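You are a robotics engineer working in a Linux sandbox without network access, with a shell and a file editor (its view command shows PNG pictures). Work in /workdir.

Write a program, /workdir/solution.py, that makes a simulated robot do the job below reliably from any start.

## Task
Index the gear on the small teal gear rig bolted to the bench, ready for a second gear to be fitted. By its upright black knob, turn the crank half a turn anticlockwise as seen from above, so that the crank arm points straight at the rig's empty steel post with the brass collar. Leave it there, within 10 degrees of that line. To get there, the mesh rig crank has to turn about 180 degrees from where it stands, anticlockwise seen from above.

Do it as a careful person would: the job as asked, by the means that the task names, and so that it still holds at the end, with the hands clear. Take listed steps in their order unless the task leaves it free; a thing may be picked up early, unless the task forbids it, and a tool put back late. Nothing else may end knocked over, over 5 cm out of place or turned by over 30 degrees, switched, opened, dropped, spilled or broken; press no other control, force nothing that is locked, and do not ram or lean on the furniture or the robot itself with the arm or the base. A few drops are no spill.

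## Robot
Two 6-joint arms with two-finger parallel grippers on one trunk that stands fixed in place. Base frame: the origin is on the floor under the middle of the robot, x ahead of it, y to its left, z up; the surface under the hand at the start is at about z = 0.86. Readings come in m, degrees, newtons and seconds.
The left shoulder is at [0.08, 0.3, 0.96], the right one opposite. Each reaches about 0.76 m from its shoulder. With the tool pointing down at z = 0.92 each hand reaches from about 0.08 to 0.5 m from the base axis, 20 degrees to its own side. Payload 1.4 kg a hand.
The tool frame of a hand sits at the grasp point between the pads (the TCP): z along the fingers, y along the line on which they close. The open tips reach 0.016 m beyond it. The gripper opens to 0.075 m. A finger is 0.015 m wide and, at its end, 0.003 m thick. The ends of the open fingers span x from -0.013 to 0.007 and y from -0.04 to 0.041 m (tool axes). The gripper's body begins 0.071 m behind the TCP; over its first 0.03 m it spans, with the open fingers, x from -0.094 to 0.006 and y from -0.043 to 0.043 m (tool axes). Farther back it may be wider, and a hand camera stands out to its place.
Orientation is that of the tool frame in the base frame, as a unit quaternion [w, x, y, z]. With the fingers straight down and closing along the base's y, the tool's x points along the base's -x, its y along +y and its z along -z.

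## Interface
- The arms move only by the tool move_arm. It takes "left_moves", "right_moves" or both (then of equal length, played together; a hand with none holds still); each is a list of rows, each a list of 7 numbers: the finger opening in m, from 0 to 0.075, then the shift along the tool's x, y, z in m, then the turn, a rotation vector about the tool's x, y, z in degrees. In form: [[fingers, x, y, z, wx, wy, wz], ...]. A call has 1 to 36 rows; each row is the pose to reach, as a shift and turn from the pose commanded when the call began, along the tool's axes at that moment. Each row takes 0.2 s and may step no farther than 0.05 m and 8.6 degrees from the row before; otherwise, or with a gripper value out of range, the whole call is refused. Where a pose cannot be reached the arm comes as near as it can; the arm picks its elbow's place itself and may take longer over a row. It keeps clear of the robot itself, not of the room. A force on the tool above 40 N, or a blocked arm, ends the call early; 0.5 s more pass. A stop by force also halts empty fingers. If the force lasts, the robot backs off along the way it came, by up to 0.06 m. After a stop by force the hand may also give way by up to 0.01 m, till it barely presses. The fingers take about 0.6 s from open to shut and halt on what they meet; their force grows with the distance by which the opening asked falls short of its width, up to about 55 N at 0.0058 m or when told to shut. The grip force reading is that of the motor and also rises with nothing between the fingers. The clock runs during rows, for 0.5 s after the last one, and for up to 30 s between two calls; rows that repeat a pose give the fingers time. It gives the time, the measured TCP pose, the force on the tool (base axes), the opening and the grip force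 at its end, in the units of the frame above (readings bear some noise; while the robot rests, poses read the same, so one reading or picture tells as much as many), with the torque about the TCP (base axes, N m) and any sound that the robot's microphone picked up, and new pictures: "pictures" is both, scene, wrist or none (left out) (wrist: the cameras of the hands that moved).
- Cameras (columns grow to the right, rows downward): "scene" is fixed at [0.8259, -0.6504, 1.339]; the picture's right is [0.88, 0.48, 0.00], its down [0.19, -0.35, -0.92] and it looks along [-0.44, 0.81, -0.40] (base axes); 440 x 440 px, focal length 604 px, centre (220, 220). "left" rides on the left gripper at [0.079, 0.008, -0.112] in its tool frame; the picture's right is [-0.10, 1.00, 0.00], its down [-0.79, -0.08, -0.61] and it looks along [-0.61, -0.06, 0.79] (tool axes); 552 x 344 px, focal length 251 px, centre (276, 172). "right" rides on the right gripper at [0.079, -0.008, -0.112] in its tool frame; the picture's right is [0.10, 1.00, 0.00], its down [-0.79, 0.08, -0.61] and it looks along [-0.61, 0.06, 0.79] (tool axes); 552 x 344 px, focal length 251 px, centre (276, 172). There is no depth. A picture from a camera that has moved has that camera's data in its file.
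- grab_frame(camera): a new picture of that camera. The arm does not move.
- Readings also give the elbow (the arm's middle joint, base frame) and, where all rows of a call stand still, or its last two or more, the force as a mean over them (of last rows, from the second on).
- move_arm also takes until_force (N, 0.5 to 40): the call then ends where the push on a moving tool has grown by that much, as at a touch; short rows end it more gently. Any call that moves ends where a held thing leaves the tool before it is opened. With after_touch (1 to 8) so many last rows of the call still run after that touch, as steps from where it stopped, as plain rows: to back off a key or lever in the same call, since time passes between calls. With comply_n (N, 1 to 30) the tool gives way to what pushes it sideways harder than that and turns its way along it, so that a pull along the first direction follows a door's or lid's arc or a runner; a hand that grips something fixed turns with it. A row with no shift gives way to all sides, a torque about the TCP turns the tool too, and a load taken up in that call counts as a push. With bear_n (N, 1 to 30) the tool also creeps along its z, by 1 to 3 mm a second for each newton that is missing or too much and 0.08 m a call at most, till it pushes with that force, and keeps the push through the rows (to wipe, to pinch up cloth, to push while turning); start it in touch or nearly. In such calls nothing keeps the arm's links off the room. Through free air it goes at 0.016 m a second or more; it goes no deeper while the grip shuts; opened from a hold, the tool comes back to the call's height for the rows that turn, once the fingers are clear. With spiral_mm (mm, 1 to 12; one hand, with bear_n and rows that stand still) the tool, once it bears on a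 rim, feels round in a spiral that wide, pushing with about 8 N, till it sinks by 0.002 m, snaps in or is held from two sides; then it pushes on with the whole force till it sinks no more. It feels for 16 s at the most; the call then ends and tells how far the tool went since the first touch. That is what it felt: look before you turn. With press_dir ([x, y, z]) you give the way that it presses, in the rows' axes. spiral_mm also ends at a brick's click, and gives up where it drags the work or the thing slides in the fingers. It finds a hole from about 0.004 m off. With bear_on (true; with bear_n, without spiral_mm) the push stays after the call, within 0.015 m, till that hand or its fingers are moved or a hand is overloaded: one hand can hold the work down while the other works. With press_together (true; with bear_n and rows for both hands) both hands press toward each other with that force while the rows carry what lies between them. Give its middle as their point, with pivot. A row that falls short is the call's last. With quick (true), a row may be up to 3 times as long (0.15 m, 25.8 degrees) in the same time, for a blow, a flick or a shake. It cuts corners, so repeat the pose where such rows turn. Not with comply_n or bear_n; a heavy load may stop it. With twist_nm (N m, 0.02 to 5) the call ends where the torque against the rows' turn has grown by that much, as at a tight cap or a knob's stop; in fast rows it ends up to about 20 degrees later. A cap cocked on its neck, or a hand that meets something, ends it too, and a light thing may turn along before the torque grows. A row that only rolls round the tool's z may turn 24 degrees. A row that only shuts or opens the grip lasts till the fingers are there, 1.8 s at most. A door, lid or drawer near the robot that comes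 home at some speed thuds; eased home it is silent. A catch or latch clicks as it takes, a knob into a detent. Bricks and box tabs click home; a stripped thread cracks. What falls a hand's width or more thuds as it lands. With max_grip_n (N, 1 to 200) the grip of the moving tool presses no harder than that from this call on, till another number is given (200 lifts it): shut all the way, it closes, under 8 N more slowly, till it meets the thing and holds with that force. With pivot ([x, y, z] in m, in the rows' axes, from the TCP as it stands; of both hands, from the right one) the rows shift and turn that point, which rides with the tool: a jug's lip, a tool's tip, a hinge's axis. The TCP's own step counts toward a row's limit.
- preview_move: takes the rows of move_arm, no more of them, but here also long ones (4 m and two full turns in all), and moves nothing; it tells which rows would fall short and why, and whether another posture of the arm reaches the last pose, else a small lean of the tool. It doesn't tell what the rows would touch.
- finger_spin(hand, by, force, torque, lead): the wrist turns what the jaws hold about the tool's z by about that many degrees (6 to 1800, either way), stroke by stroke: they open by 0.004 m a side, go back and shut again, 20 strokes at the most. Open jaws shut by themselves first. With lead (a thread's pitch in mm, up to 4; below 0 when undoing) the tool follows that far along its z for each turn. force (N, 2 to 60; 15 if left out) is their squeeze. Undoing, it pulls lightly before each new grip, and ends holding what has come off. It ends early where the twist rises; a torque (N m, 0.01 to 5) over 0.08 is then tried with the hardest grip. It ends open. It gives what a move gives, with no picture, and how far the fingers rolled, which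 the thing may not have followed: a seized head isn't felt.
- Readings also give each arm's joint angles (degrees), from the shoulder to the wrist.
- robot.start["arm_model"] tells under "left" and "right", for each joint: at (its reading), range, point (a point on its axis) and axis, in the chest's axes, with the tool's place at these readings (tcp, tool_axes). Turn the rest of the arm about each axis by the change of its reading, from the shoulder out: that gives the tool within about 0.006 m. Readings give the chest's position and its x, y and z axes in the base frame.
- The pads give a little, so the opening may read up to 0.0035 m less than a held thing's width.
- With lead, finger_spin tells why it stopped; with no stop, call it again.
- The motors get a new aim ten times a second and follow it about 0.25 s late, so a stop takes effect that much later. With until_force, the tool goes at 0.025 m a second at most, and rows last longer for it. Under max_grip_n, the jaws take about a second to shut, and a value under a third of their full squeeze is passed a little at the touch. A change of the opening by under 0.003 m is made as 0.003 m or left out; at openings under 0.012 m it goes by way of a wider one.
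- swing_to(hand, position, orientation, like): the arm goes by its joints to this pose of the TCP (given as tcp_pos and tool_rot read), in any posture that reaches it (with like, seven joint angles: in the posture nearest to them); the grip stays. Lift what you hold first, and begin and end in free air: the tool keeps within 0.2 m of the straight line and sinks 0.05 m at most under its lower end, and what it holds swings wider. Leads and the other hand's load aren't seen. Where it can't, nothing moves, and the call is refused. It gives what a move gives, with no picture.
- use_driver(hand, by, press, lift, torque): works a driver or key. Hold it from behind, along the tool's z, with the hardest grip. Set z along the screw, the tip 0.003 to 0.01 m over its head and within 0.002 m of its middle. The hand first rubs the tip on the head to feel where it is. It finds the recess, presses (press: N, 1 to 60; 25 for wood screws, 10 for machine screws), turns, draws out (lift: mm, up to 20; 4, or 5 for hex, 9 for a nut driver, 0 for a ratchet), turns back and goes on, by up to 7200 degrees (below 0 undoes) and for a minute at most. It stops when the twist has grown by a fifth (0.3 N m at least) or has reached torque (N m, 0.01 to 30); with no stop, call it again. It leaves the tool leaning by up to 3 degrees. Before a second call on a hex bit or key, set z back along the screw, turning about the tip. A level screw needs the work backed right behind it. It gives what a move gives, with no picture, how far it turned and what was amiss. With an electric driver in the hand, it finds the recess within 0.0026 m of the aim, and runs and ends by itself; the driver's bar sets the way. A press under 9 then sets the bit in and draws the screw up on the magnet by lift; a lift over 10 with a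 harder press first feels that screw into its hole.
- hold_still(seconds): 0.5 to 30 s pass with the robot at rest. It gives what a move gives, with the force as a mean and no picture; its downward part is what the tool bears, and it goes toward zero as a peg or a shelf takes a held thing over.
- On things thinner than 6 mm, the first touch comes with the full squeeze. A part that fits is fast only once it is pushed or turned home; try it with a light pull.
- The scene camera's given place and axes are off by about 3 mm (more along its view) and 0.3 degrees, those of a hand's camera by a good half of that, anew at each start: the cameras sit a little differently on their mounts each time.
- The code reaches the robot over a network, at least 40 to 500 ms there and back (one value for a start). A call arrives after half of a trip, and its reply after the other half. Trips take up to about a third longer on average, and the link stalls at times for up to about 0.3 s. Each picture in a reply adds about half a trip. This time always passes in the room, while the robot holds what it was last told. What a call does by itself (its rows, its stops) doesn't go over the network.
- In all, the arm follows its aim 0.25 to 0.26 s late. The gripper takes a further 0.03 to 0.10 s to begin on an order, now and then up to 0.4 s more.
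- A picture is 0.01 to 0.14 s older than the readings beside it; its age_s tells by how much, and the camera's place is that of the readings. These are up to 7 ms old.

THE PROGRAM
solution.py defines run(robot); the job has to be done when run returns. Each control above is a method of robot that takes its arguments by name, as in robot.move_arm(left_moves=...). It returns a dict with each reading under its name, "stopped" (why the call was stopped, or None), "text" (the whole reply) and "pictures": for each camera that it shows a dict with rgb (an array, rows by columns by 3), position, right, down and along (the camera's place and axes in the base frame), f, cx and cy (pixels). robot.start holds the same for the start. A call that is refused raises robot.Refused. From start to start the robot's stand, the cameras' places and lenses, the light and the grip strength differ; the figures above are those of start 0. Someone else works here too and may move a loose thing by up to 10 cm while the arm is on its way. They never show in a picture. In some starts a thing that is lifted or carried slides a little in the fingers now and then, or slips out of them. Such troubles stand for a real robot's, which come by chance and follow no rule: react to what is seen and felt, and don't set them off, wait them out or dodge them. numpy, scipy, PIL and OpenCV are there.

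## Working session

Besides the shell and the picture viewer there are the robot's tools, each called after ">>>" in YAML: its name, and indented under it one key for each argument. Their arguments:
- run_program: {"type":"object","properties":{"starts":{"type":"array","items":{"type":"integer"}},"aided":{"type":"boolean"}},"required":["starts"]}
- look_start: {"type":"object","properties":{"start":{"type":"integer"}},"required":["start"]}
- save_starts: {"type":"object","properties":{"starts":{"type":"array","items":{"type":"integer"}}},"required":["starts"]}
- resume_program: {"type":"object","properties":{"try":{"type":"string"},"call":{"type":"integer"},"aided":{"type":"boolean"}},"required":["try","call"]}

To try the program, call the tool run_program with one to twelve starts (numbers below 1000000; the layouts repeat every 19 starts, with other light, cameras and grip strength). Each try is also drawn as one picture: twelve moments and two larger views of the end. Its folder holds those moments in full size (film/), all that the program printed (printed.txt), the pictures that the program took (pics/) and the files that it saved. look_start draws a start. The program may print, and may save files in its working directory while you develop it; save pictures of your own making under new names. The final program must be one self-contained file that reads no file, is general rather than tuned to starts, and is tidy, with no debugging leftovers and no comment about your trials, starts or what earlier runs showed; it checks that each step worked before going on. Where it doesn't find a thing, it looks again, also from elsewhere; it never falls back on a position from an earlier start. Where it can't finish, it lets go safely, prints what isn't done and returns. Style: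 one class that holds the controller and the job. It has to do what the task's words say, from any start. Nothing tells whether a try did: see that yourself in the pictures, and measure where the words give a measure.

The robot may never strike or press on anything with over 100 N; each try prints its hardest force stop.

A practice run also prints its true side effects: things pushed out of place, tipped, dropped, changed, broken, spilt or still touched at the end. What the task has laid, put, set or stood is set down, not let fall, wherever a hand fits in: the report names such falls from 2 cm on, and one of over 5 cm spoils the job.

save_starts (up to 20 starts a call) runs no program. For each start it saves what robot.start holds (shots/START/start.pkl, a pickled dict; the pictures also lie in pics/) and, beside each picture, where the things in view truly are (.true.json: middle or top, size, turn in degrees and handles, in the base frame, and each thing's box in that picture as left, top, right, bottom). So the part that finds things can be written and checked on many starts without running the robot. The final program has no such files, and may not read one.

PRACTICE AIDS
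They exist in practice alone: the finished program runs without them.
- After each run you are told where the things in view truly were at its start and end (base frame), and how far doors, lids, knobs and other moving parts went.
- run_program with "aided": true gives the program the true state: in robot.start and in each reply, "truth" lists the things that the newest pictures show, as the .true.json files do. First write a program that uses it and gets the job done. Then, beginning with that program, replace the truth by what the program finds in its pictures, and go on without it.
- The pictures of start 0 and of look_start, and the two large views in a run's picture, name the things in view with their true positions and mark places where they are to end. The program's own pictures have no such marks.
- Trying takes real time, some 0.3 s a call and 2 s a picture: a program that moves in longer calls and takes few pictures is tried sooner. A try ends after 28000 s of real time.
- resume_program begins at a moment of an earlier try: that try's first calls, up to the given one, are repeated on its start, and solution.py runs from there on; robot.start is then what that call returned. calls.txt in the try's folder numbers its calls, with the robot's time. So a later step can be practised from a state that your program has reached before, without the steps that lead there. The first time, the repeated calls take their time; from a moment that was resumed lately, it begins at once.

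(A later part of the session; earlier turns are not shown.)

>>> run_program:
  starts: [201,202,203,204,205,206,207,208,209,210,211,212]

```text
start 201: the program ran to its end; ended at 132 s after 65 calls; force stops 0; side effects: none; picture: runs/014_start201/film.png
truly, at the start (base frame, m): mesh rig crank middle [0.71, -0.041, 0.9], turned to 0.0 degrees (shut 0.0, open 360.0); ink pad middle [0.51, -0.45, 0.868], turned -90.0 degrees; 15 mm spanner middle [0.62, 0.355, 0.864], turned -88.0 degrees; sponge middle [0.655, -0.25, 0.876]; steel parts tray middle [0.65, 0.17, 0.871], turned -90.0 degrees; bench scale tare button middle [0.644, -0.515, 0.879], slid to -0.0 (shut 0.0, open 0.002); steel tender panel middle [0.65, 0.54, 0.861], turned -90.0 degrees; new change gear middle [0.75, 0.3, 0.866], turned -90.0 degrees; bench scale middle [0.73, -0.46, 0.869], turned -90.0 degrees; job card middle [0.68, -0.63, 0.861], turned -87.0 degrees; oily eccentric middle [0.78, 0.52, 0.868], turned -40.0 degrees
truly, at the end (base frame, m): mesh rig crank middle [0.71, -0.055, 0.9], turned to 181.4 degrees (shut 0.0, open 360.0); sponge middle [0.655, -0.25, 0.876]; 15 mm spanner middle [0.62, 0.355, 0.864], turned -88.0 degrees; steel parts tray middle [0.65, 0.17, 0.871], turned -90.0 degrees; thick slide block middle [0.81, -0.012, 0.867], turned -95.0 degrees; pot of small nuts middle [0.79, -0.32, 0.898], turned -90.0 degrees; steel tender panel middle [0.65, 0.54, 0.861], turned -90.0 degrees; thin slide block middle [0.81, 0.05, 0.865], turned -86.0 degrees; new change gear middle [0.75, 0.3, 0.866], turned -90.0 degrees; gauge lifting knob middle [0.916, -0.165, 1.041], slid to -0.0 (shut 0.0, open 0.024); test pump lever middle [0.915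, 0.047, 1.052], turned to -0.0 degrees (shut 0.0, open 40.0); weighing dish middle [0.88, -0.31, 0.878], turned -90.0 degrees; let-off valve middle [0.962, -0.045, 0.93], turned to 0.0 degrees (shut 0.0, open 90.0); oily eccentric middle [0.78, 0.52, 0.868], turned -40.0 degrees; pump ram middle [0.915, 0.13, 0.973], slid to 0.0 (shut 0.0, open 0.032)
truly, parts that move: mesh rig crank turns from 0 (shut) to 360 (open) degrees: 0 at the start, 0 to 181.4 on the way, 181.4 at the end; bench scale tare button slides from 0 (shut) to 2 (open) mm: -0 at the start, -0 to -0 on the way, -0 at the end; gauge lifting knob slides from 0 (shut) to 24 (open) mm: -0 at the start, -0 to -0 on the way, -0 at the end; test pump lever turns from 0 (shut) to 40 (open) degrees: -0 at the start, -0 to -0 on the way, -0 at the end; let-off valve turns from 0 (shut) to 90 (open) degrees: 0 at the start, 0 to 0 on the way, 0 at the end; pump ram slides from 0 (shut) to 32 (open) mm: 0 at the start, 0 to 0 on the way, 0 at the end
Done: the crank points at the post, 1.4 degrees off the line.

start 202: the program ran to its end; ended at 149 s after 80 calls; force stops 0; side effects: none; picture: runs/014_start202/film.png
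truly, at the start (base frame, m): mesh rig crank middle [0.66, -0.041, 0.9], turned to 0.0 degrees (shut 0.0, open 360.0); ink pad middle [0.46, -0.45, 0.868], turned -90.0 degrees; 15 mm spanner middle [0.57, 0.355, 0.864], turned -88.0 degrees; sponge middle [0.605, -0.25, 0.876]; steel parts tray middle [0.6, 0.17, 0.871], turned -90.0 degrees; bench scale tare button middle [0.594, -0.515, 0.879], slid to -0.0 (shut 0.0, open 0.002); steel tender panel middle [0.6, 0.54, 0.861], turned -90.0 degrees; bench scale middle [0.68, -0.46, 0.869], turned -90.0 degrees; oily eccentric middle [0.73, 0.52, 0.868], turned -40.0 degrees; job card middle [0.63, -0.63, 0.861], turned -87.0 degrees
truly, at the end (base frame, m): mesh rig crank middle [0.66, -0.055, 0.9], turned to 180.7 degrees (shut 0.0, open 360.0); 15 mm spanner middle [0.57, 0.355, 0.864], turned -88.0 degrees; sponge middle [0.605, -0.25, 0.876]; steel parts tray middle [0.6, 0.17, 0.871], turned -90.0 degrees; new change gear middle [0.7, 0.3, 0.866], turned -90.0 degrees; steel tender panel middle [0.6, 0.54, 0.861], turned -90.0 degrees; thick slide block middle [0.76, -0.012, 0.867], turned -95.0 degrees; pot of small nuts middle [0.74, -0.32, 0.898], turned -90.0 degrees; thin slide block middle [0.76, 0.05, 0.865], turned -86.0 degrees; ink pad middle [0.46, -0.45, 0.868], turned -90.0 degrees; gauge lifting knob middle [0.866, -0.165, 1.041], slid to -0.0 (shut 0.0, open 0.024); oily eccentric middle [0.73, 0.52, 0.868], turned -40.0 degrees; test pump lever middle [0.865, 0.047, 1.052], turned to -0.0 degrees (shut 0.0, open 40.0); weighing dish middle [0.83, -0.31, 0.878], turned -90.0 degrees; let-off valve middle [0.912, -0.045, 0.93], turned to 0.0 degrees (shut 0.0, open 90.0); sanding block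 middle [0.605, 0.695, 0.875], turned -2.0 degrees
truly, parts that move: mesh rig crank turns from 0 (shut) to 360 (open) degrees: 0 at the start, -0.1 to 180.7 on the way, 180.7 at the end; bench scale tare button slides from 0 (shut) to 2 (open) mm: -0 at the start, -0 to -0 on the way, -0 at the end; gauge lifting knob slides from 0 (shut) to 24 (open) mm: -0 at the start, -0 to -0 on the way, -0 at the end; test pump lever turns from 0 (shut) to 40 (open) degrees: -0 at the start, -0 to -0 on the way, -0 at the end; let-off valve turns from 0 (shut) to 90 (open) degrees: 0 at the start, 0 to 0 on the way, 0 at the end; pump ram slides from 0 (shut) to 32 (open) mm: 0 at the start, 0 to 0 on the way, 0 at the end; degreaser spray trigger turns from 0 (shut) to 20 (open) degrees: -0 at the start, -0 to -0 on the way, -0 at the end
Done: the crank points at the post, 0.9 degrees off the line.

start 203: the program ran to its end; ended at 163 s after 87 calls; force stops 0; side effects: none; picture: runs/014_start203/film.png
truly, at the start (base frame, m): mesh rig crank middle [0.71, 0.009, 0.9], turned to 0.0 degrees (shut 0.0, open 360.0); ink pad middle [0.51, -0.4, 0.868], turned -90.0 degrees; 15 mm spanner middle [0.62, 0.405, 0.864], turned -88.0 degrees; steel parts tray middle [0.65, 0.22, 0.871], turned -90.0 degrees; sponge middle [0.655, -0.2, 0.876]; bench scale tare button middle [0.644, -0.465, 0.879], slid to -0.0 (shut 0.0, open 0.002); bench scale middle [0.73, -0.41, 0.869], turned -90.0 degrees; new change gear middle [0.75, 0.35, 0.866], turned -90.0 degrees; steel tender panel middle [0.65, 0.59, 0.861], turned -90.0 degrees; pot of small nuts middle [0.79, -0.27, 0.898], turned -90.0 degrees; job card middle [0.68, -0.58, 0.861], turned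 -87.0 degrees
truly, at the end (base frame, m): mesh rig crank middle [0.71, -0.005, 0.9], turned to 180.3 degrees (shut 0.0, open 360.0); sponge middle [0.655, -0.2, 0.876]; 15 mm spanner middle [0.62, 0.405, 0.864], turned -88.0 degrees; steel parts tray middle [0.65, 0.22, 0.871], turned -90.0 degrees; thick slide block middle [0.81, 0.038, 0.867], turned -95.0 degrees; pot of small nuts middle [0.79, -0.27, 0.898], turned -90.0 degrees; thin slide block middle [0.81, 0.1, 0.865], turned -86.0 degrees; ink pad middle [0.51, -0.4, 0.868], turned -90.0 degrees; new change gear middle [0.75, 0.35, 0.866], turned -90.0 degrees; gauge lifting knob middle [0.916, -0.115, 1.041], slid to -0.0 (shut 0.0, open 0.024); steel tender panel middle [0.65, 0.59, 0.861], turned -90.0 degrees; bench scale middle [0.73, -0.41, 0.869], turned -90.0 degrees; weighing dish middle [0.88, -0.26, 0.878], turned -90.0 degrees; test pump lever middle [0.915, 0.097, 1.052], turned to -0.0 degrees (shut 0.0, open 40.0); bench scale tare button middle [0.644, -0.465, 0.879], slid to -0.0 (shut 0.0, open 0.002); let-off valve middle [0.962, 0.005, 0.93], turned to 0.0 degrees (shut 0.0, open 90.0)
truly, parts that move: mesh rig crank turns from 0 (shut) to 360 (open) degrees: 0 at the start, -1.7 to 180.3 on the way, 180.3 at the end; bench scale tare button slides from 0 (shut) to 2 (open) mm: -0 at the start, -0 to -0 on the way, -0 at the end; test pump lever turns from 0 (shut) to 40 (open) degrees: -0 at the start, -0 to -0 on the way, -0 at the end; let-off valve turns from 0 (shut) to 90 (open) degrees: 0 at the start, 0 to 0 on the way, 0 at the end; gauge lifting knob slides from 0 (shut) to 24 (open) mm: -0 at the start, -0 to -0 on the way, -0 at the end; pump ram slides from 0 (shut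) to 32 (open) mm: 0 at the start, 0 to 0 on the way, 0 at the end; pressure needle turns from 0 (shut) to 270 (open) degrees: 0 at the start, 0 to 0 on the way, 0 at the end; vice jaw slides from 0 (shut) to 80 (open) mm: 0 at the start, 0 to 0 on the way, 0 at the end
Done: the crank points at the post, 0.2 degrees off the line.

start 204: the program ran to its end; ended at 130 s after 65 calls; force stops 0; side effects: none; picture: runs/014_start204/film.png
truly, at the start (base frame, m): mesh rig crank middle [0.71, -0.041, 0.9], turned to 0.0 degrees (shut 0.0, open 360.0); ink pad middle [0.51, -0.45, 0.868], turned -90.0 degrees; 15 mm spanner middle [0.62, 0.355, 0.864], turned -88.0 degrees; sponge middle [0.655, -0.25, 0.876]; steel parts tray middle [0.65, 0.17, 0.871], turned -90.0 degrees; bench scale tare button middle [0.644, -0.515, 0.879], slid to -0.0 (shut 0.0, open 0.002); steel tender panel middle [0.65, 0.54, 0.861], turned -90.0 degrees; new change gear middle [0.75, 0.3, 0.866], turned -90.0 degrees; bench scale middle [0.73, -0.46, 0.869], turned -90.0 degrees; job card middle [0.68, -0.63, 0.861], turned -87.0 degrees; oily eccentric middle [0.78, 0.52, 0.868], turned -40.0 degrees
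truly, at the end (base frame, m): mesh rig crank middle [0.71, -0.055, 0.9], turned to 180.1 degrees (shut 0.0, open 360.0); sponge middle [0.655, -0.25, 0.876]; 15 mm spanner middle [0.62, 0.355, 0.864], turned -88.0 degrees; steel parts tray middle [0.65, 0.17, 0.871], turned -90.0 degrees; thick slide block middle [0.81, -0.012, 0.867], turned -95.0 degrees; pot of small nuts middle [0.79, -0.32, 0.898], turned -90.0 degrees; steel tender panel middle [0.65, 0.54, 0.861], turned -90.0 degrees; thin slide block middle [0.81, 0.05, 0.865], turned -86.0 degrees; new change gear middle [0.75, 0.3, 0.866], turned -90.0 degrees; gauge lifting knob middle [0.916, -0.165, 1.041], slid to -0.0 (shut 0.0, open 0.024); test pump lever middle [0.915, 0.047, 1.052], turned to -0.0 degrees (shut 0.0, open 40.0); weighing dish middle [0.88, -0.31, 0.878], turned -90.0 degrees; let-off valve middle [0.962, -0.045, 0.93], turned to 0.0 degrees (shut 0.0, open 90.0); oily eccentric middle [0.78, 0.52, 0.868], turned -40.0 degrees
truly, parts that move: mesh rig crank turns from 0 (shut) to 360 (open) degrees: 0 at the start, -0.2 to 180.1 on the way, 180.1 at the end; bench scale tare button slides from 0 (shut) to 2 (open) mm: -0 at the start, -0 to -0 on the way, -0 at the end; gauge lifting knob slides from 0 (shut) to 24 (open) mm: -0 at the start, -0 to -0 on the way, -0 at the end; test pump lever turns from 0 (shut) to 40 (open) degrees: -0 at the start, -0 to -0 on the way, -0 at the end; let-off valve turns from 0 (shut) to 90 (open) degrees: 0 at the start, 0 to 0 on the way, 0 at the end; pump ram slides from 0 (shut) to 32 (open) mm: 0 at the start, 0 to 0 on the way, 0 at the end
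Done: the crank points at the post, 0.7 degrees off the line.

start 205: the program ran to its end; ended at 151 s after 72 calls; force stops 0; side effects: none; picture: runs/014_start205/film.png
truly, at the start (base frame, m): mesh rig crank middle [0.71, 0.009, 0.9], turned to 0.0 degrees (shut 0.0, open 360.0); ink pad middle [0.51, -0.4, 0.868], turned -90.0 degrees; 15 mm spanner middle [0.62, 0.405, 0.864], turned -88.0 degrees; steel parts tray middle [0.65, 0.22, 0.871], turned -90.0 degrees; sponge middle [0.655, -0.2, 0.876]; bench scale tare button middle [0.644, -0.465, 0.879], slid to -0.0 (shut 0.0, open 0.002); bench scale middle [0.73, -0.41, 0.869], turned -90.0 degrees; new change gear middle [0.75, 0.35, 0.866], turned -90.0 degrees; steel tender panel middle [0.65, 0.59, 0.861], turned -90.0 degrees; pot of small nuts middle [0.79, -0.27, 0.898], turned -90.0 degrees; job card middle [0.68, -0.58, 0.861], turned -87.0 degrees
truly, at the end (base frame, m): mesh rig crank middle [0.71, -0.005, 0.9], turned to 178.4 degrees (shut 0.0, open 360.0); sponge middle [0.655, -0.2, 0.876]; 15 mm spanner middle [0.62, 0.405, 0.864], turned -88.0 degrees; steel parts tray middle [0.65, 0.22, 0.871], turned -90.0 degrees; thick slide block middle [0.81, 0.038, 0.867], turned -95.0 degrees; pot of small nuts middle [0.79, -0.27, 0.898], turned -90.0 degrees; thin slide block middle [0.81, 0.1, 0.865], turned -86.0 degrees; ink pad middle [0.51, -0.4, 0.868], turned -90.0 degrees; gauge lifting knob middle [0.916, -0.115, 1.041], slid to -0.0 (shut 0.0, open 0.024); new change gear middle [0.75, 0.35, 0.866], turned -90.0 degrees; steel tender panel middle [0.65, 0.59, 0.861], turned -90.0 degrees; bench scale middle [0.73, -0.41, 0.869], turned -90.0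 degrees; weighing dish middle [0.88, -0.26, 0.878], turned -90.0 degrees; test pump lever middle [0.915, 0.097, 1.052], turned to -0.0 degrees (shut 0.0, open 40.0); bench scale tare button middle [0.644, -0.465, 0.879], slid to -0.0 (shut 0.0, open 0.002); let-off valve middle [0.962, 0.005, 0.93], turned to 0.0 degrees (shut 0.0, open 90.0)
truly, parts that move: mesh rig crank turns from 0 (shut) to 360 (open) degrees: 0 at the start, -0.3 to 178.5 on the way, 178.4 at the end; bench scale tare button slides from 0 (shut) to 2 (open) mm: -0 at the start, -0 to -0 on the way, -0 at the end; gauge lifting knob slides from 0 (shut) to 24 (open) mm: -0 at the start, -0 to -0 on the way, -0 at the end; test pump lever turns from 0 (shut) to 40 (open) degrees: -0 at the start, -0 to -0 on the way, -0 at the end; let-off valve turns from 0 (shut) to 90 (open) degrees: 0 at the start, 0 to 0 on the way, 0 at the end; pump ram slides from 0 (shut) to 32 (open) mm: 0 at the start, 0 to 0 on the way, 0 at the end; pressure needle turns from 0 (shut) to 270 (open) degrees: 0 at the start, 0 to 0 on the way, 0 at the end; vice jaw slides from 0 (shut) to 80 (open) mm: 0 at the start, 0 to 0 on the way, 0 at the end
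Done: the crank points at the post, 2.0 degrees off the line.

start 206: the program ran to its end; ended at 143 s after 80 calls; force stops 0; side effects: none; picture: runs/014_start206/film.png
truly, at the start (base frame, m): mesh rig crank middle [0.71, -0.041, 0.9], turned to 0.0 degrees (shut 0.0, open 360.0); ink pad middle [0.51, -0.45, 0.868], turned -90.0 degrees; 15 mm spanner middle [0.62, 0.355, 0.864], turned -88.0 degrees; sponge middle [0.655, -0.25, 0.876]; steel parts tray middle [0.65, 0.17, 0.871], turned -90.0 degrees; bench scale tare button middle [0.644, -0.515, 0.879], slid to -0.0 (shut 0.0, open 0.002); steel tender panel middle [0.65, 0.54, 0.861], turned -90.0 degrees; bench scale middle [0.73, -0.46, 0.869], turned -90.0 degrees; pot of small nuts middle [0.79, -0.32, 0.898], turned -90.0 degrees; second tool chest drawer middle [0.516, 0.11, 0.549], slid to 0.0 (shut 0.0, open 0.375); job card middle [0.68, -0.63, 0.861], turned -87.0 degrees; oily eccentric middle [0.78, 0.52, 0.868], turned -40.0 degrees
truly, at the end (base frame, m): mesh rig crank middle [0.71, -0.055, 0.9], turned to 181.5 degrees (shut 0.0, open 360.0); 15 mm spanner middle [0.62, 0.355, 0.864], turned -88.0 degrees; sponge middle [0.655, -0.25, 0.876]; steel parts tray middle [0.65, 0.17, 0.871], turned -90.0 degrees; thick slide block middle [0.81, -0.012, 0.867], turned -95.0 degrees; steel tender panel middle [0.65, 0.54, 0.861], turned -90.0 degrees; new change gear middle [0.75, 0.3, 0.866], turned -90.0 degrees; thin slide block middle [0.81, 0.05, 0.865], turned -86.0 degrees; pot of small nuts middle [0.79, -0.32, 0.898], turned -90.0 degrees; ink pad middle [0.51, -0.45, 0.868], turned -90.0 degrees; gauge lifting knob middle [0.916, -0.165,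 1.041], slid to -0.0 (shut 0.0, open 0.024); test pump lever middle [0.915, 0.047, 1.052], turned to -0.0 degrees (shut 0.0, open 40.0); weighing dish middle [0.88, -0.31, 0.878], turned -90.0 degrees; let-off valve middle [0.962, -0.045, 0.93], turned to 0.0 degrees (shut 0.0, open 90.0); oily eccentric middle [0.78, 0.52, 0.868], turned -40.0 degrees; pump ram middle [0.915, 0.13, 0.973], slid to 0.0 (shut 0.0, open 0.032)
truly, parts that move: mesh rig crank turns from 0 (shut) to 360 (open) degrees: 0 at the start, 0 to 181.5 on the way, 181.5 at the end; bench scale tare button slides from 0 (shut) to 2 (open) mm: -0 at the start, -0 to -0 on the way, -0 at the end; second tool chest drawer slides from 0 (shut) to 375 (open) mm: 0 at the start, 0 to 0 on the way, 0 at the end; gauge lifting knob slides from 0 (shut) to 24 (open) mm: -0 at the start, -0 to -0 on the way, -0 at the end; test pump lever turns from 0 (shut) to 40 (open) degrees: -0 at the start, -0 to -0 on the way, -0 at the end; let-off valve turns from 0 (shut) to 90 (open) degrees: 0 at the start, 0 to 0 on the way, 0 at the end; pump ram slides from 0 (shut) to 32 (open) mm: 0 at the start, 0 to 0 on the way, 0 at the end; degreaser spray trigger turns from 0 (shut) to 20 (open) degrees: -0 at the start, -0 to -0 on the way, -0 at the end
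Done: the crank points at the post, 1.1 degrees off the line.

start 207: the program ran to its end; ended at 120 s after 65 calls; force stops 0; side effects: none; picture: runs/014_start207/film.png
truly, at the start (base frame, m): mesh rig crank middle [0.71, -0.041, 0.9], turned to 0.0 degrees (shut 0.0, open 360.0); ink pad middle [0.51, -0.45, 0.868], turned -90.0 degrees; sponge middle [0.655, -0.25, 0.876]; steel parts tray middle [0.65, 0.17, 0.871], turned -90.0 degrees; bench scale tare button middle [0.644, -0.515, 0.879], slid to -0.0 (shut 0.0, open 0.002); steel tender panel middle [0.65, 0.54, 0.861], turned -90.0 degrees; bench scale middle [0.73, -0.46, 0.869], turned -90.0 degrees; vice jaw middle [0.34, -0.67, 0.93], slid to 0.0 (shut 0.0, open 0.08); vice screw bar middle [0.265, -0.67, 0.906], turned to 0.0 degrees (shut 0.0, open 200.0); job card middle [0.68, -0.63, 0.861], turned -87.0 degrees
truly, at the end (base frame, m): mesh rig crank middle [0.71, -0.055, 0.9], turned to 179.6 degrees (shut 0.0, open 360.0); sponge middle [0.655, -0.25, 0.876]; 15 mm spanner middle [0.62, 0.355, 0.864], turned -88.0 degrees; steel parts tray middle [0.65, 0.17, 0.871], turned -90.0 degrees; thick slide block middle [0.81, -0.012, 0.867], turned -95.0 degrees; pot of small nuts middle [0.79, -0.32, 0.898], turned -90.0 degrees; steel tender panel middle [0.65, 0.54, 0.861], turned -90.0 degrees; new change gear middle [0.75, 0.3, 0.866], turned -90.0 degrees; thin slide block middle [0.81, 0.05, 0.865], turned -86.0 degrees; ink pad middle [0.51, -0.45, 0.868], turned -90.0 degrees; gauge lifting knob middle [0.916, -0.165, 1.041], slid to -0.0 (shut 0.0, open 0.024); test pump lever middle [0.915, 0.047, 1.052], turned to -0.0 degrees (shut 0.0, open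 40.0); weighing dish middle [0.88, -0.31, 0.878], turned -90.0 degrees; bench scale middle [0.73, -0.46, 0.869], turned -90.0 degrees; bench scale tare button middle [0.644, -0.515, 0.879], slid to -0.0 (shut 0.0, open 0.002); let-off valve middle [0.962, -0.045, 0.93], turned to 0.0 degrees (shut 0.0, open 90.0)
truly, parts that move: mesh rig crank turns from 0 (shut) to 360 (open) degrees: 0 at the start, -0.1 to 179.6 on the way, 179.6 at the end; bench scale tare button slides from 0 (shut) to 2 (open) mm: -0 at the start, -0 to -0 on the way, -0 at the end; vice jaw slides from 0 (shut) to 80 (open) mm: 0 at the start, 0 to 0 on the way, 0 at the end; vice screw bar turns from 0 (shut) to 200 (open) degrees: 0 at the start, 0 to 0 on the way, 0 at the end; gauge lifting knob slides from 0 (shut) to 24 (open) mm: -0 at the start, -0 to -0 on the way, -0 at the end; test pump lever turns from 0 (shut) to 40 (open) degrees: -0 at the start, -0 to -0 on the way, -0 at the end; let-off valve turns from 0 (shut) to 90 (open) degrees: 0 at the start, 0 to 0 on the way, 0 at the end; pump ram slides from 0 (shut) to 32 (open) mm: 0 at the start, 0 to 0 on the way, 0 at the end
Done: the crank points at the post, 0.2 degrees off the line.

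start 208: the program ran to its end; ended at 148 s after 65 calls; force stops 0; side effects: none; picture: runs/014_start208/film.png
truly, at the start (base frame, m): mesh rig crank middle [0.71, -0.041, 0.9], turned to 0.0 degrees (shut 0.0, open 360.0); ink pad middle [0.51, -0.45, 0.868], turned -90.0 degrees; 15 mm spanner middle [0.62, 0.355, 0.864], turned -88.0 degrees; sponge middle [0.655, -0.25, 0.876]; steel parts tray middle [0.65, 0.17, 0.871], turned -90.0 degrees; bench scale tare button middle [0.644, -0.515, 0.879], slid to -0.0 (shut 0.0, open 0.002); steel tender panel middle [0.65, 0.54, 0.861], turned -90.0 degrees; bench scale middle [0.73, -0.46, 0.869], turned -90.0 degrees; pot of small nuts middle [0.79, -0.32, 0.898], turned -90.0 degrees; job card middle [0.68, -0.63, 0.861], turned -87.0 degrees; oily eccentric middle [0.78, 0.52, 0.868], turned -40.0 degrees
truly, at the end (base frame, m): mesh rig crank middle [0.71, -0.055, 0.9], turned to 180.0 degrees (shut 0.0, open 360.0); sponge middle [0.655, -0.25, 0.876]; 15 mm spanner middle [0.62, 0.355, 0.864], turned -88.0 degrees; steel parts tray middle [0.65, 0.17, 0.871], turned -90.0 degrees; thick slide block middle [0.81, -0.012, 0.867], turned -95.0 degrees; pot of small nuts middle [0.79, -0.32, 0.898], turned -90.0 degrees; steel tender panel middle [0.65, 0.54, 0.861], turned -90.0 degrees; thin slide block middle [0.81, 0.05, 0.865], turned -86.0 degrees; new change gear middle [0.75, 0.3, 0.866], turned -90.0 degrees; ink pad middle [0.51, -0.45, 0.868], turned -90.0 degrees; gauge lifting knob middle [0.916, -0.165, 1.041], slid to -0.0 (shut 0.0, open 0.024); test pump lever middle [0.915, 0.047, 1.052], turned to -0.0 degrees (shut 0.0, open 40.0); weighing dish middle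 [0.88, -0.31, 0.878], turned -90.0 degrees; let-off valve middle [0.962, -0.045, 0.93], turned to 0.0 degrees (shut 0.0, open 90.0); oily eccentric middle [0.78, 0.52, 0.868], turned -40.0 degrees
truly, parts that move: mesh rig crank turns from 0 (shut) to 360 (open) degrees: 0 at the start, -0.7 to 180 on the way, 180 at the end; bench scale tare button slides from 0 (shut) to 2 (open) mm: -0 at the start, -0 to -0 on the way, -0 at the end; gauge lifting knob slides from 0 (shut) to 24 (open) mm: -0 at the start, -0 to -0 on the way, -0 at the end; test pump lever turns from 0 (shut) to 40 (open) degrees: -0 at the start, -0 to -0 on the way, -0 at the end; let-off valve turns from 0 (shut) to 90 (open) degrees: 0 at the start, 0 to 0 on the way, 0 at the end; pump ram slides from 0 (shut) to 32 (open) mm: 0 at the start, 0 to 0 on the way, 0 at the end
Done: the crank points at the post, 0.2 degrees off the line.

start 209: the program ran to its end; ended at 140 s after 80 calls; force stops 0; side effects: none; picture: runs/014_start209/film.png
truly, at the start (base frame, m): mesh rig crank middle [0.66, -0.041, 0.9], turned to 0.0 degrees (shut 0.0, open 360.0); ink pad middle [0.46, -0.45, 0.868], turned -90.0 degrees; 15 mm spanner middle [0.57, 0.355, 0.864], turned -88.0 degrees; sponge middle [0.605, -0.25, 0.876]; steel parts tray middle [0.6, 0.17, 0.871], turned -90.0 degrees; bench scale tare button middle [0.594, -0.515, 0.879], slid to -0.0 (shut 0.0, open 0.002); new change gear middle [0.7, 0.3, 0.866], turned -90.0 degrees; steel tender panel middle [0.6, 0.54, 0.861], turned -90.0 degrees; bench scale middle [0.68, -0.46, 0.869], turned -90.0 degrees; oily eccentric middle [0.73, 0.52, 0.868], turned -40.0 degrees; job card middle [0.63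, -0.63, 0.861], turned -87.0 degrees; thin slide block middle [0.76, 0.05, 0.865], turned -86.0 degrees; sanding block middle [0.605, 0.695, 0.875], turned -2.0 degrees
truly, at the end (base frame, m): mesh rig crank middle [0.66, -0.055, 0.9], turned to 181.1 degrees (shut 0.0, open 360.0); 15 mm spanner middle [0.57, 0.355, 0.864], turned -88.0 degrees; sponge middle [0.605, -0.25, 0.876]; steel parts tray middle [0.6, 0.17, 0.871], turned -90.0 degrees; new change gear middle [0.7, 0.3, 0.866], turned -90.0 degrees; steel tender panel middle [0.6, 0.54, 0.861], turned -90.0 degrees; thick slide block middle [0.76, -0.012, 0.867], turned -95.0 degrees; pot of small nuts middle [0.74, -0.32, 0.898], turned -90.0 degrees; thin slide block middle [0.76, 0.05, 0.865], turned -86.0 degrees; gauge lifting knob middle [0.866, -0.165, 1.041], slid to -0.0 (shut 0.0, open 0.024); oily eccentric middle [0.73, 0.52, 0.868], turned -40.0 degrees; test pump lever middle [0.865, 0.047, 1.052], turned to -0.0 degrees (shut 0.0, open 40.0); weighing dish middle [0.83, -0.31, 0.878], turned -90.0 degrees; let-off valve middle [0.912, -0.045, 0.93], turned to 0.0 degrees (shut 0.0, open 90.0); sanding block middle [0.605, 0.695, 0.875], turned -2.0 degrees
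truly, parts that move: mesh rig crank turns from 0 (shut) to 360 (open) degrees: 0 at the start, 0 to 184.2 on the way, 181.1 at the end; bench scale tare button slides from 0 (shut) to 2 (open) mm: -0 at the start, -0 to -0 on the way, -0 at the end; gauge lifting knob slides from 0 (shut) to 24 (open) mm: -0 at the start, -0 to -0 on the way, -0 at the end; test pump lever turns from 0 (shut) to 40 (open) degrees: -0 at the start, -0 to -0 on the way, -0 at the end; let-off valve turns from 0 (shut) to 90 (open) degrees: 0 at the start, 0 to 0 on the way, 0 at the end; pump ram slides from 0 (shut) to 32 (open) mm: 0 at the start, 0 to 0 on the way, 0 at the end; degreaser spray trigger turns from 0 (shut) to 20 (open) degrees: -0 at the start, -0 to -0 on the way, -0 at the end
Done: the crank points at the post, 0.5 degrees off the line.

start 210: the program ran to its end; ended at 131 s after 74 calls; force stops 0; side effects: none; picture: runs/014_start210/film.png
truly, at the start (base frame, m): mesh rig crank middle [0.71, 0.009, 0.9], turned to 0.0 degrees (shut 0.0, open 360.0); ink pad middle [0.51, -0.4, 0.868], turned -90.0 degrees; 15 mm spanner middle [0.62, 0.405, 0.864], turned -88.0 degrees; steel parts tray middle [0.65, 0.22, 0.871], turned -90.0 degrees; sponge middle [0.655, -0.2, 0.876]; bench scale tare button middle [0.644, -0.465, 0.879], slid to -0.0 (shut 0.0, open 0.002); bench scale middle [0.73, -0.41, 0.869], turned -90.0 degrees; steel tender panel middle [0.65, 0.59, 0.861], turned -90.0 degrees; pot of small nuts middle [0.79, -0.27, 0.898], turned -90.0 degrees; job card middle [0.68, -0.58, 0.861], turned -87.0 degrees
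truly, at the end (base frame, m): mesh rig crank middle [0.71, -0.005, 0.9], turned to 180.1 degrees (shut 0.0, open 360.0); sponge middle [0.655, -0.2, 0.876]; 15 mm spanner middle [0.62, 0.405, 0.864], turned -88.0 degrees; steel parts tray middle [0.65, 0.22, 0.871], turned -90.0 degrees; thick slide block middle [0.81, 0.038, 0.867], turned -95.0 degrees; pot of small nuts middle [0.79, -0.27, 0.898], turned -90.0 degrees; thin slide block middle [0.81, 0.1, 0.865], turned -86.0 degrees; ink pad middle [0.51, -0.4, 0.868], turned -90.0 degrees; new change gear middle [0.75, 0.35, 0.866], turned -90.0 degrees; gauge lifting knob middle [0.916, -0.115, 1.041], slid to -0.0 (shut 0.0, open 0.024); bench scale middle [0.73, -0.41, 0.869], turned -90.0 degrees; steel tender panel middle [0.65, 0.59, 0.861], turned -90.0 degrees; weighing dish middle [0.88, -0.26, 0.878], turned -90.0 degrees; test pump lever middle [0.915, 0.097, 1.052], turned to -0.0 degrees (shut 0.0, open 40.0); bench scale tare button middle [0.644, -0.465, 0.879], slid to -0.0 (shut 0.0, open 0.002); let-off valve middle [0.962, 0.005, 0.93], turned to 0.0 degrees (shut 0.0, open 90.0)
truly, parts that move: mesh rig crank turns from 0 (shut) to 360 (open) degrees: 0 at the start, -1 to 180.1 on the way, 180.1 at the end; bench scale tare button slides from 0 (shut) to 2 (open) mm: -0 at the start, -0 to -0 on the way, -0 at the end; test pump lever turns from 0 (shut) to 40 (open) degrees: -0 at the start, -0 to -0 on the way, -0 at the end; let-off valve turns from 0 (shut) to 90 (open) degrees: 0 at the start, 0 to 0 on the way, 0 at the end; gauge lifting knob slides from 0 (shut) to 24 (open) mm: -0 at the start, -0 to -0 on the way, -0 at the end; pump ram slides from 0 (shut) to 32 (open) mm: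 0 at the start, 0 to 0 on the way, 0 at the end; pressure needle turns from 0 (shut) to 270 (open) degrees: 0 at the start, 0 to 0 on the way, 0 at the end; vice jaw slides from 0 (shut) to 80 (open) mm: 0 at the start, 0 to 0 on the way, 0 at the end
Done: the crank points at the post, 0.4 degrees off the line.

start 211: the program ran to its end; ended at 126 s after 65 calls; force stops 0; side effects: none; picture: runs/014_start211/film.png
truly, at the start (base frame, m): mesh rig crank middle [0.71, -0.041, 0.9], turned to 0.0 degrees (shut 0.0, open 360.0); ink pad middle [0.51, -0.45, 0.868], turned -90.0 degrees; 15 mm spanner middle [0.62, 0.355, 0.864], turned -88.0 degrees; sponge middle [0.655, -0.25, 0.876]; steel parts tray middle [0.65, 0.17, 0.871], turned -90.0 degrees; top tool chest drawer middle [0.516, 0.11, 0.665], slid to 0.0 (shut 0.0, open 0.375); bench scale tare button middle [0.644, -0.515, 0.879], slid to -0.0 (shut 0.0, open 0.002); steel tender panel middle [0.65, 0.54, 0.861], turned -90.0 degrees; new change gear middle [0.75, 0.3, 0.866], turned -90.0 degrees; bench scale middle [0.73, -0.46, 0.869], turned -90.0 degrees; vice jaw middle [0.34, -0.67, 0.93], slid to 0.0 (shut 0.0, open 0.08); vice screw bar middle [0.265, -0.67, 0.906], turned to 0.0 degrees (shut 0.0, open 200.0); pot of small nuts middle [0.79, -0.32, 0.898], turned -90.0 degrees; second tool chest drawer middle [0.516, 0.11, 0.549], slid to 0.0 (shut 0.0, open 0.375); job card middle [0.68, -0.63, 0.861], turned -87.0 degrees
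truly, at the end (base frame, m): mesh rig crank middle [0.71, -0.055, 0.9], turned to 180.4 degrees (shut 0.0, open 360.0); 15 mm spanner middle [0.62, 0.355, 0.864], turned -88.0 degrees; sponge middle [0.655, -0.25, 0.876]; steel parts tray middle [0.65, 0.17, 0.871], turned -90.0 degrees; top tool chest drawer middle [0.516, 0.11, 0.665], slid to 0.0 (shut 0.0, open 0.375); thick slide block middle [0.81, -0.012, 0.867], turned -95.0 degrees; thin slide block middle [0.81, 0.05, 0.865], turned -86.0 degrees; steel tender panel middle [0.65, 0.54, 0.861], turned -90.0 degrees; pot of small nuts middle [0.79, -0.32, 0.898], turned -90.0 degrees; new change gear middle [0.75, 0.3, 0.866], turned -90.0 degrees; ink pad middle [0.51, -0.45, 0.868], turned -90.0 degrees; gauge lifting knob middle [0.916, -0.165, 1.041], slid to -0.0 (shut 0.0, open 0.024); second tool chest drawer middle [0.516, 0.11, 0.549], slid to 0.0 (shut 0.0, open 0.375); test pump lever middle [0.915, 0.047, 1.052], turned to -0.0 degrees (shut 0.0, open 40.0); weighing dish middle [0.88, -0.31, 0.878], turned -90.0 degrees; let-off valve middle [0.962, -0.045, 0.93], turned to 0.0 degrees (shut 0.0, open 90.0)
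truly, parts that move: mesh rig crank turns from 0 (shut) to 360 (open) degrees: 0 at the start, 0 to 180.4 on the way, 180.4 at the end; top tool chest drawer slides from 0 (shut) to 375 (open) mm: 0 at the start, 0 to 0 on the way, 0 at the end; bench scale tare button slides from 0 (shut) to 2 (open) mm: -0 at the start, -0 to -0 on the way, -0 at the end; vice jaw slides from 0 (shut) to 80 (open) mm: 0 at the start, 0 to 0 on the way, 0 at the end; vice screw bar turns from 0 (shut) to 200 (open) degrees: 0 at the start, 0 to 0 on the way, 0 at the end; second tool chest drawer slides from 0 (shut) to 375 (open) mm: 0 at the start, 0 to 0 on the way, 0 at the end; gauge lifting knob slides from 0 (shut) to 24 (open) mm: -0 at the start, -0 to -0 on the way, -0 at the end; test pump lever turns from 0 (shut) to 40 (open) degrees: -0 at the start, -0 to -0 on the way, -0 at the end
Done: the crank points at the post, 0.8 degrees off the line.

start 212: the program ran to its end; ended at 136 s after 65 calls; force stops 0; side effects: none; picture: runs/014_start212/film.png
truly, at the start (base frame, m): mesh rig crank middle [0.66, -0.041, 0.9], turned to 0.0 degrees (shut 0.0, open 360.0); ink pad middle [0.46, -0.45, 0.868], turned -90.0 degrees; 15 mm spanner middle [0.57, 0.355, 0.864], turned -88.0 degrees; sponge middle [0.605, -0.25, 0.876]; steel parts tray middle [0.6, 0.17, 0.871], turned -90.0 degrees; bench scale tare button middle [0.594, -0.515, 0.879], slid to -0.0 (shut 0.0, open 0.002); new change gear middle [0.7, 0.3, 0.866], turned -90.0 degrees; steel tender panel middle [0.6, 0.54, 0.861], turned -90.0 degrees; bench scale middle [0.68, -0.46, 0.869], turned -90.0 degrees; oily eccentric middle [0.73, 0.52, 0.868], turned -40.0 degrees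; job card middle [0.63, -0.63, 0.861], turned -87.0 degrees; thin slide block middle [0.76, 0.05, 0.865], turned -86.0 degrees; sanding block middle [0.605, 0.695, 0.875], turned -2.0 degrees
truly, at the end (base frame, m): mesh rig crank middle [0.66, -0.055, 0.9], turned to 179.9 degrees (shut 0.0, open 360.0); 15 mm spanner middle [0.57, 0.355, 0.864], turned -88.0 degrees; sponge middle [0.605, -0.25, 0.876]; steel parts tray middle [0.6, 0.17, 0.871], turned -90.0 degrees; new change gear middle [0.7, 0.3, 0.866], turned -90.0 degrees; steel tender panel middle [0.6, 0.54, 0.861], turned -90.0 degrees; thick slide block middle [0.76, -0.012, 0.867], turned -95.0 degrees; pot of small nuts middle [0.74, -0.32, 0.898], turned -90.0 degrees; thin slide block middle [0.76, 0.05, 0.865], turned -86.0 degrees; gauge lifting knob middle [0.866, -0.165, 1.041], slid to -0.0 (shut 0.0, open 0.024); oily eccentric middle [0.73, 0.52, 0.868], turned -40.0 degrees; test pump lever middle [0.865, 0.047, 1.052], turned to -0.0 degrees (shut 0.0, open 40.0); weighing dish middle [0.83, -0.31, 0.878], turned -90.0 degrees; let-off valve middle [0.912, -0.045, 0.93], turned to 0.0 degrees (shut 0.0, open 90.0); sanding block middle [0.605, 0.695, 0.875], turned -2.0 degrees; pump ram middle [0.865, 0.13, 0.973], slid to 0.0 (shut 0.0, open 0.032)
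truly, parts that move: mesh rig crank turns from 0 (shut) to 360 (open) degrees: 0 at the start, -0.2 to 179.9 on the way, 179.9 at the end; bench scale tare button slides from 0 (shut) to 2 (open) mm: -0 at the start, -0 to -0 on the way, -0 at the end; gauge lifting knob slides from 0 (shut) to 24 (open) mm: -0 at the start, -0 to -0 on the way, -0 at the end; test pump lever turns from 0 (shut) to 40 (open) degrees: -0 at the start, -0 to -0 on the way, -0 at the end; let-off valve turns from 0 (shut) to 90 (open) degrees: 0 at the start, 0 to 0 on the way, 0 at the end; pump ram slides from 0 (shut) to 32 (open) mm: 0 at the start, 0 to 0 on the way, 0 at the end
Done: the crank points at the post, 0.0 degrees off the line.
```

View /workdir/runs/014_start203/film.png

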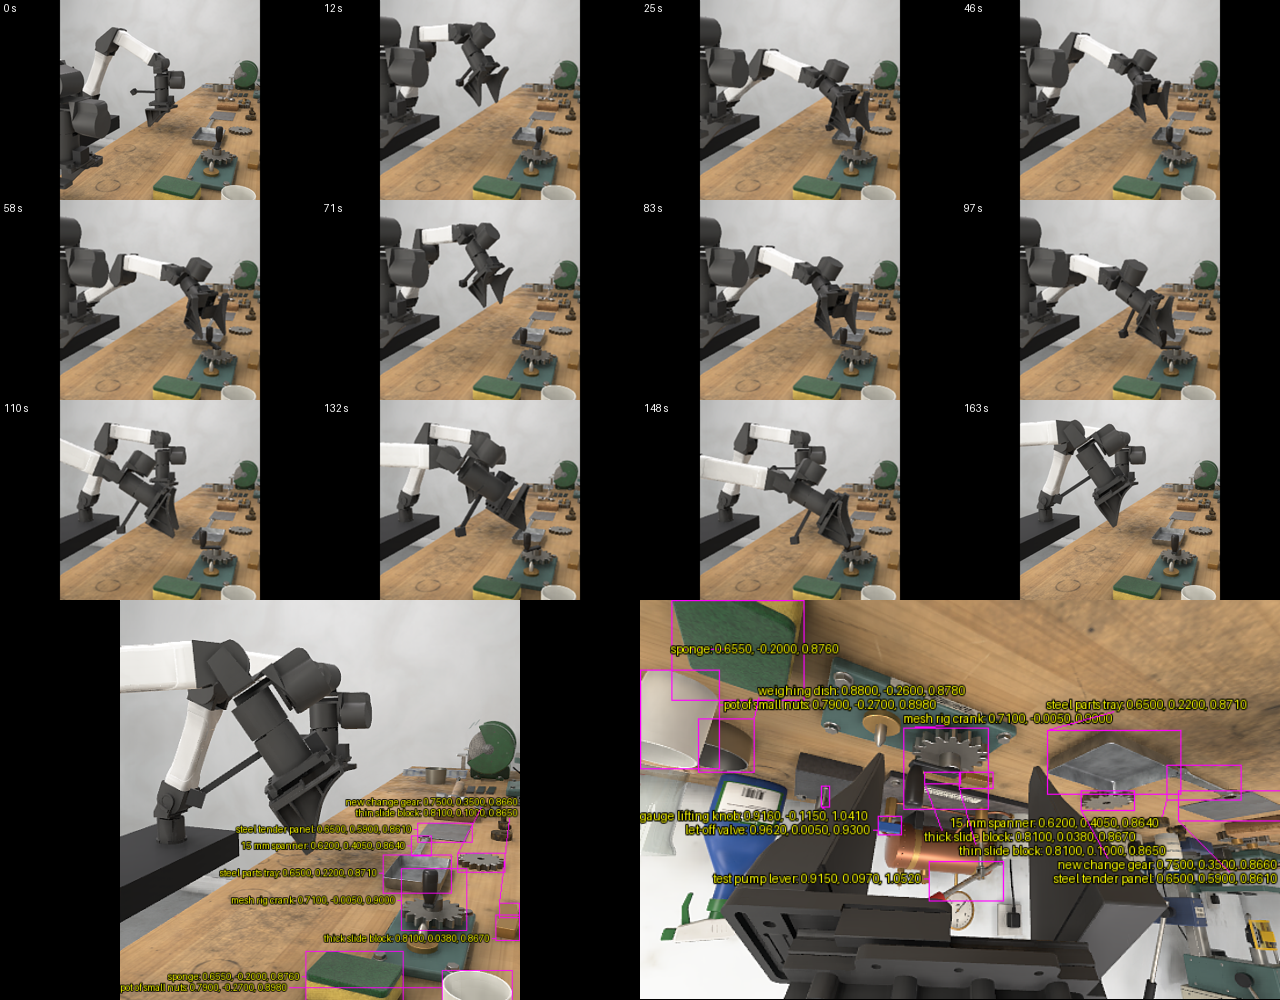

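View /workdir/runs/014_start209/film.png

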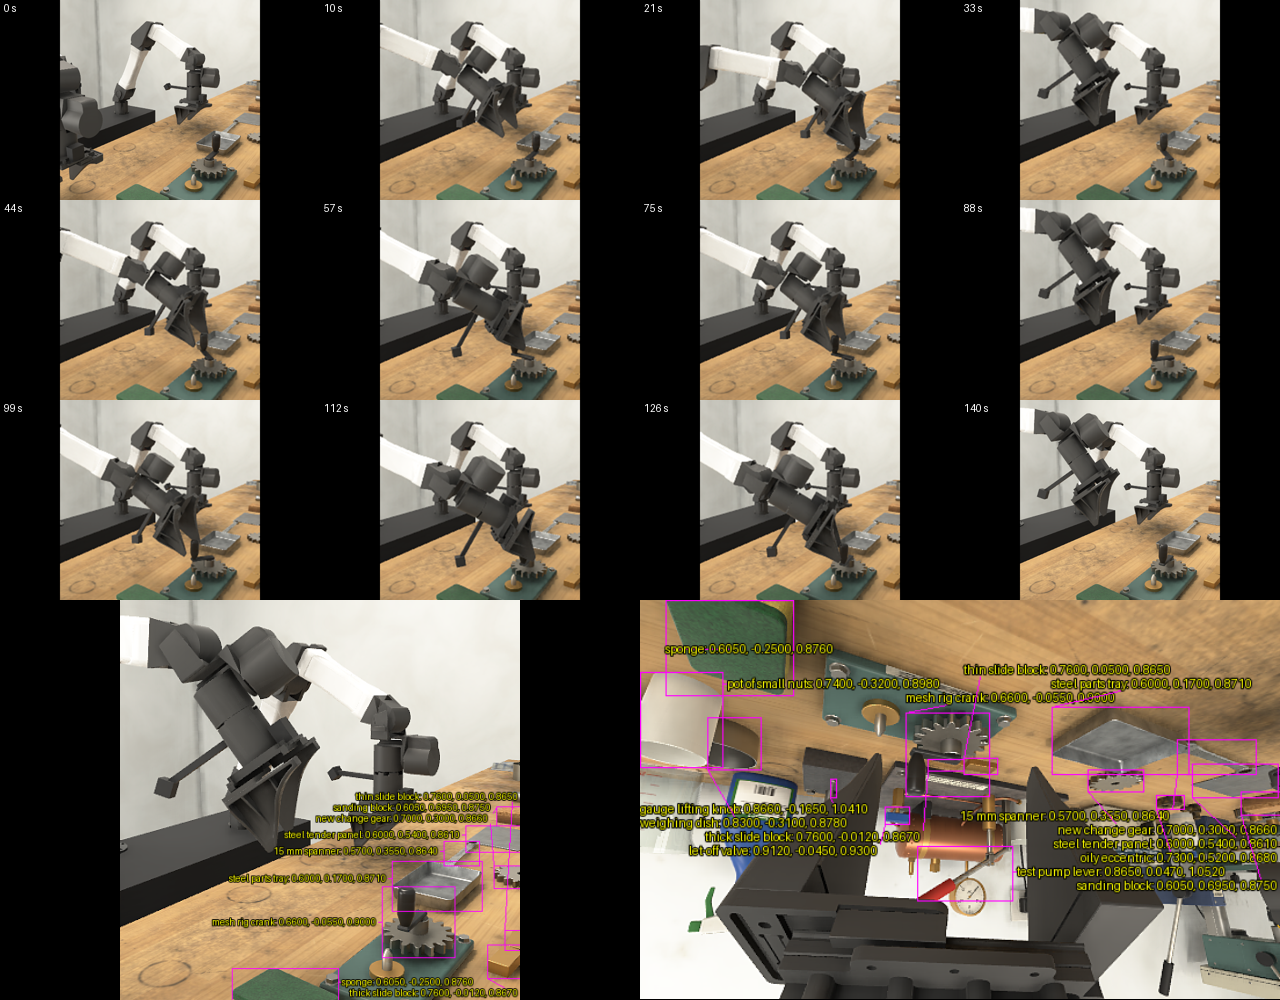

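```bash
cd /workdir && for s in 202 203 206 209; do echo == $s; cut -c1-110 runs/014_start$s/calls.txt | awk '{print}' | head -100 | grep -n -c . ; done; cut -c1-140 runs/014_start203/calls.txt | head -95
```

```text
== 202
80
== 203
87
== 206
80
== 209
80
1 2.0 s move_arm
2 3.1 s swing_to
3 4.2 s move_arm
4 6.0 s swing_to
5 7.0 s move_arm
6 8.8 s swing_to
7 10.8 s move_arm
8 11.9 s swing_to
9 13.0 s move_arm
10 16.9 s move_arm
11 17.9 s move_arm
12 20.1 s move_arm
13 21.8 s move_arm
14 22.8 s move_arm
15 24.8 s move_arm
16 25.9 s move_arm
17 27.6 s move_arm
18 28.7 s move_arm
19 32.3 s move_arm
20 36.5 s move_arm
21 38.4 s move_arm
22 40.8 s move_arm
23 41.9 s swing_to
24 42.9 s move_arm
25 46.2 s move_arm
26 47.3 s move_arm
27 49.4 s move_arm
28 51.0 s move_arm
29 52.1 s move_arm
30 54.0 s move_arm
31 55.1 s move_arm
32 56.8 s move_arm
33 57.9 s move_arm
34 61.4 s move_arm
35 65.6 s move_arm
36 67.9 s move_arm
37 70.4 s move_arm
38 71.4 s swing_to
39 72.4 s move_arm
40 75.6 s move_arm
41 76.7 s move_arm
42 78.8 s move_arm
43 80.4 s move_arm
44 81.5 s move_arm
45 83.4 s move_arm
46 84.5 s move_arm
47 86.2 s move_arm
48 87.3 s move_arm
49 91.1 s move_arm
50 94.3 s move_arm
51 97.0 s move_arm
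52 99.4 s move_arm
53 100.5 s swing_to
54 101.5 s move_arm
55 103.3 s swing_to
56 104.5 s swing_to
57 105.5 s move_arm
58 108.6 s move_arm
59 109.6 s move_arm
60 111.6 s move_arm
61 113.3 s move_arm
62 114.3 s move_arm
63 116.3 s move_arm
64 117.3 s move_arm
65 119.1 s move_arm
66 120.2 s move_arm
67 123.8 s move_arm
68 127.2 s move_arm
69 129.5 s move_arm
70 131.9 s move_arm
71 132.9 s swing_to
72 134.0 s move_arm
73 137.3 s move_arm
74 138.4 s move_arm
75 140.4 s move_arm
76 142.1 s move_arm
77 143.1 s move_arm
78 145.2 s move_arm
79 146.2 s move_arm
80 148.0 s move_arm
81 149.1 s move_arm
82 152.7 s move_arm
83 156.1 s move_arm
84 158.6 s move_arm
85 161.1 s move_arm
86 162.2 s swing_to
87 163.2 s move_arm
```

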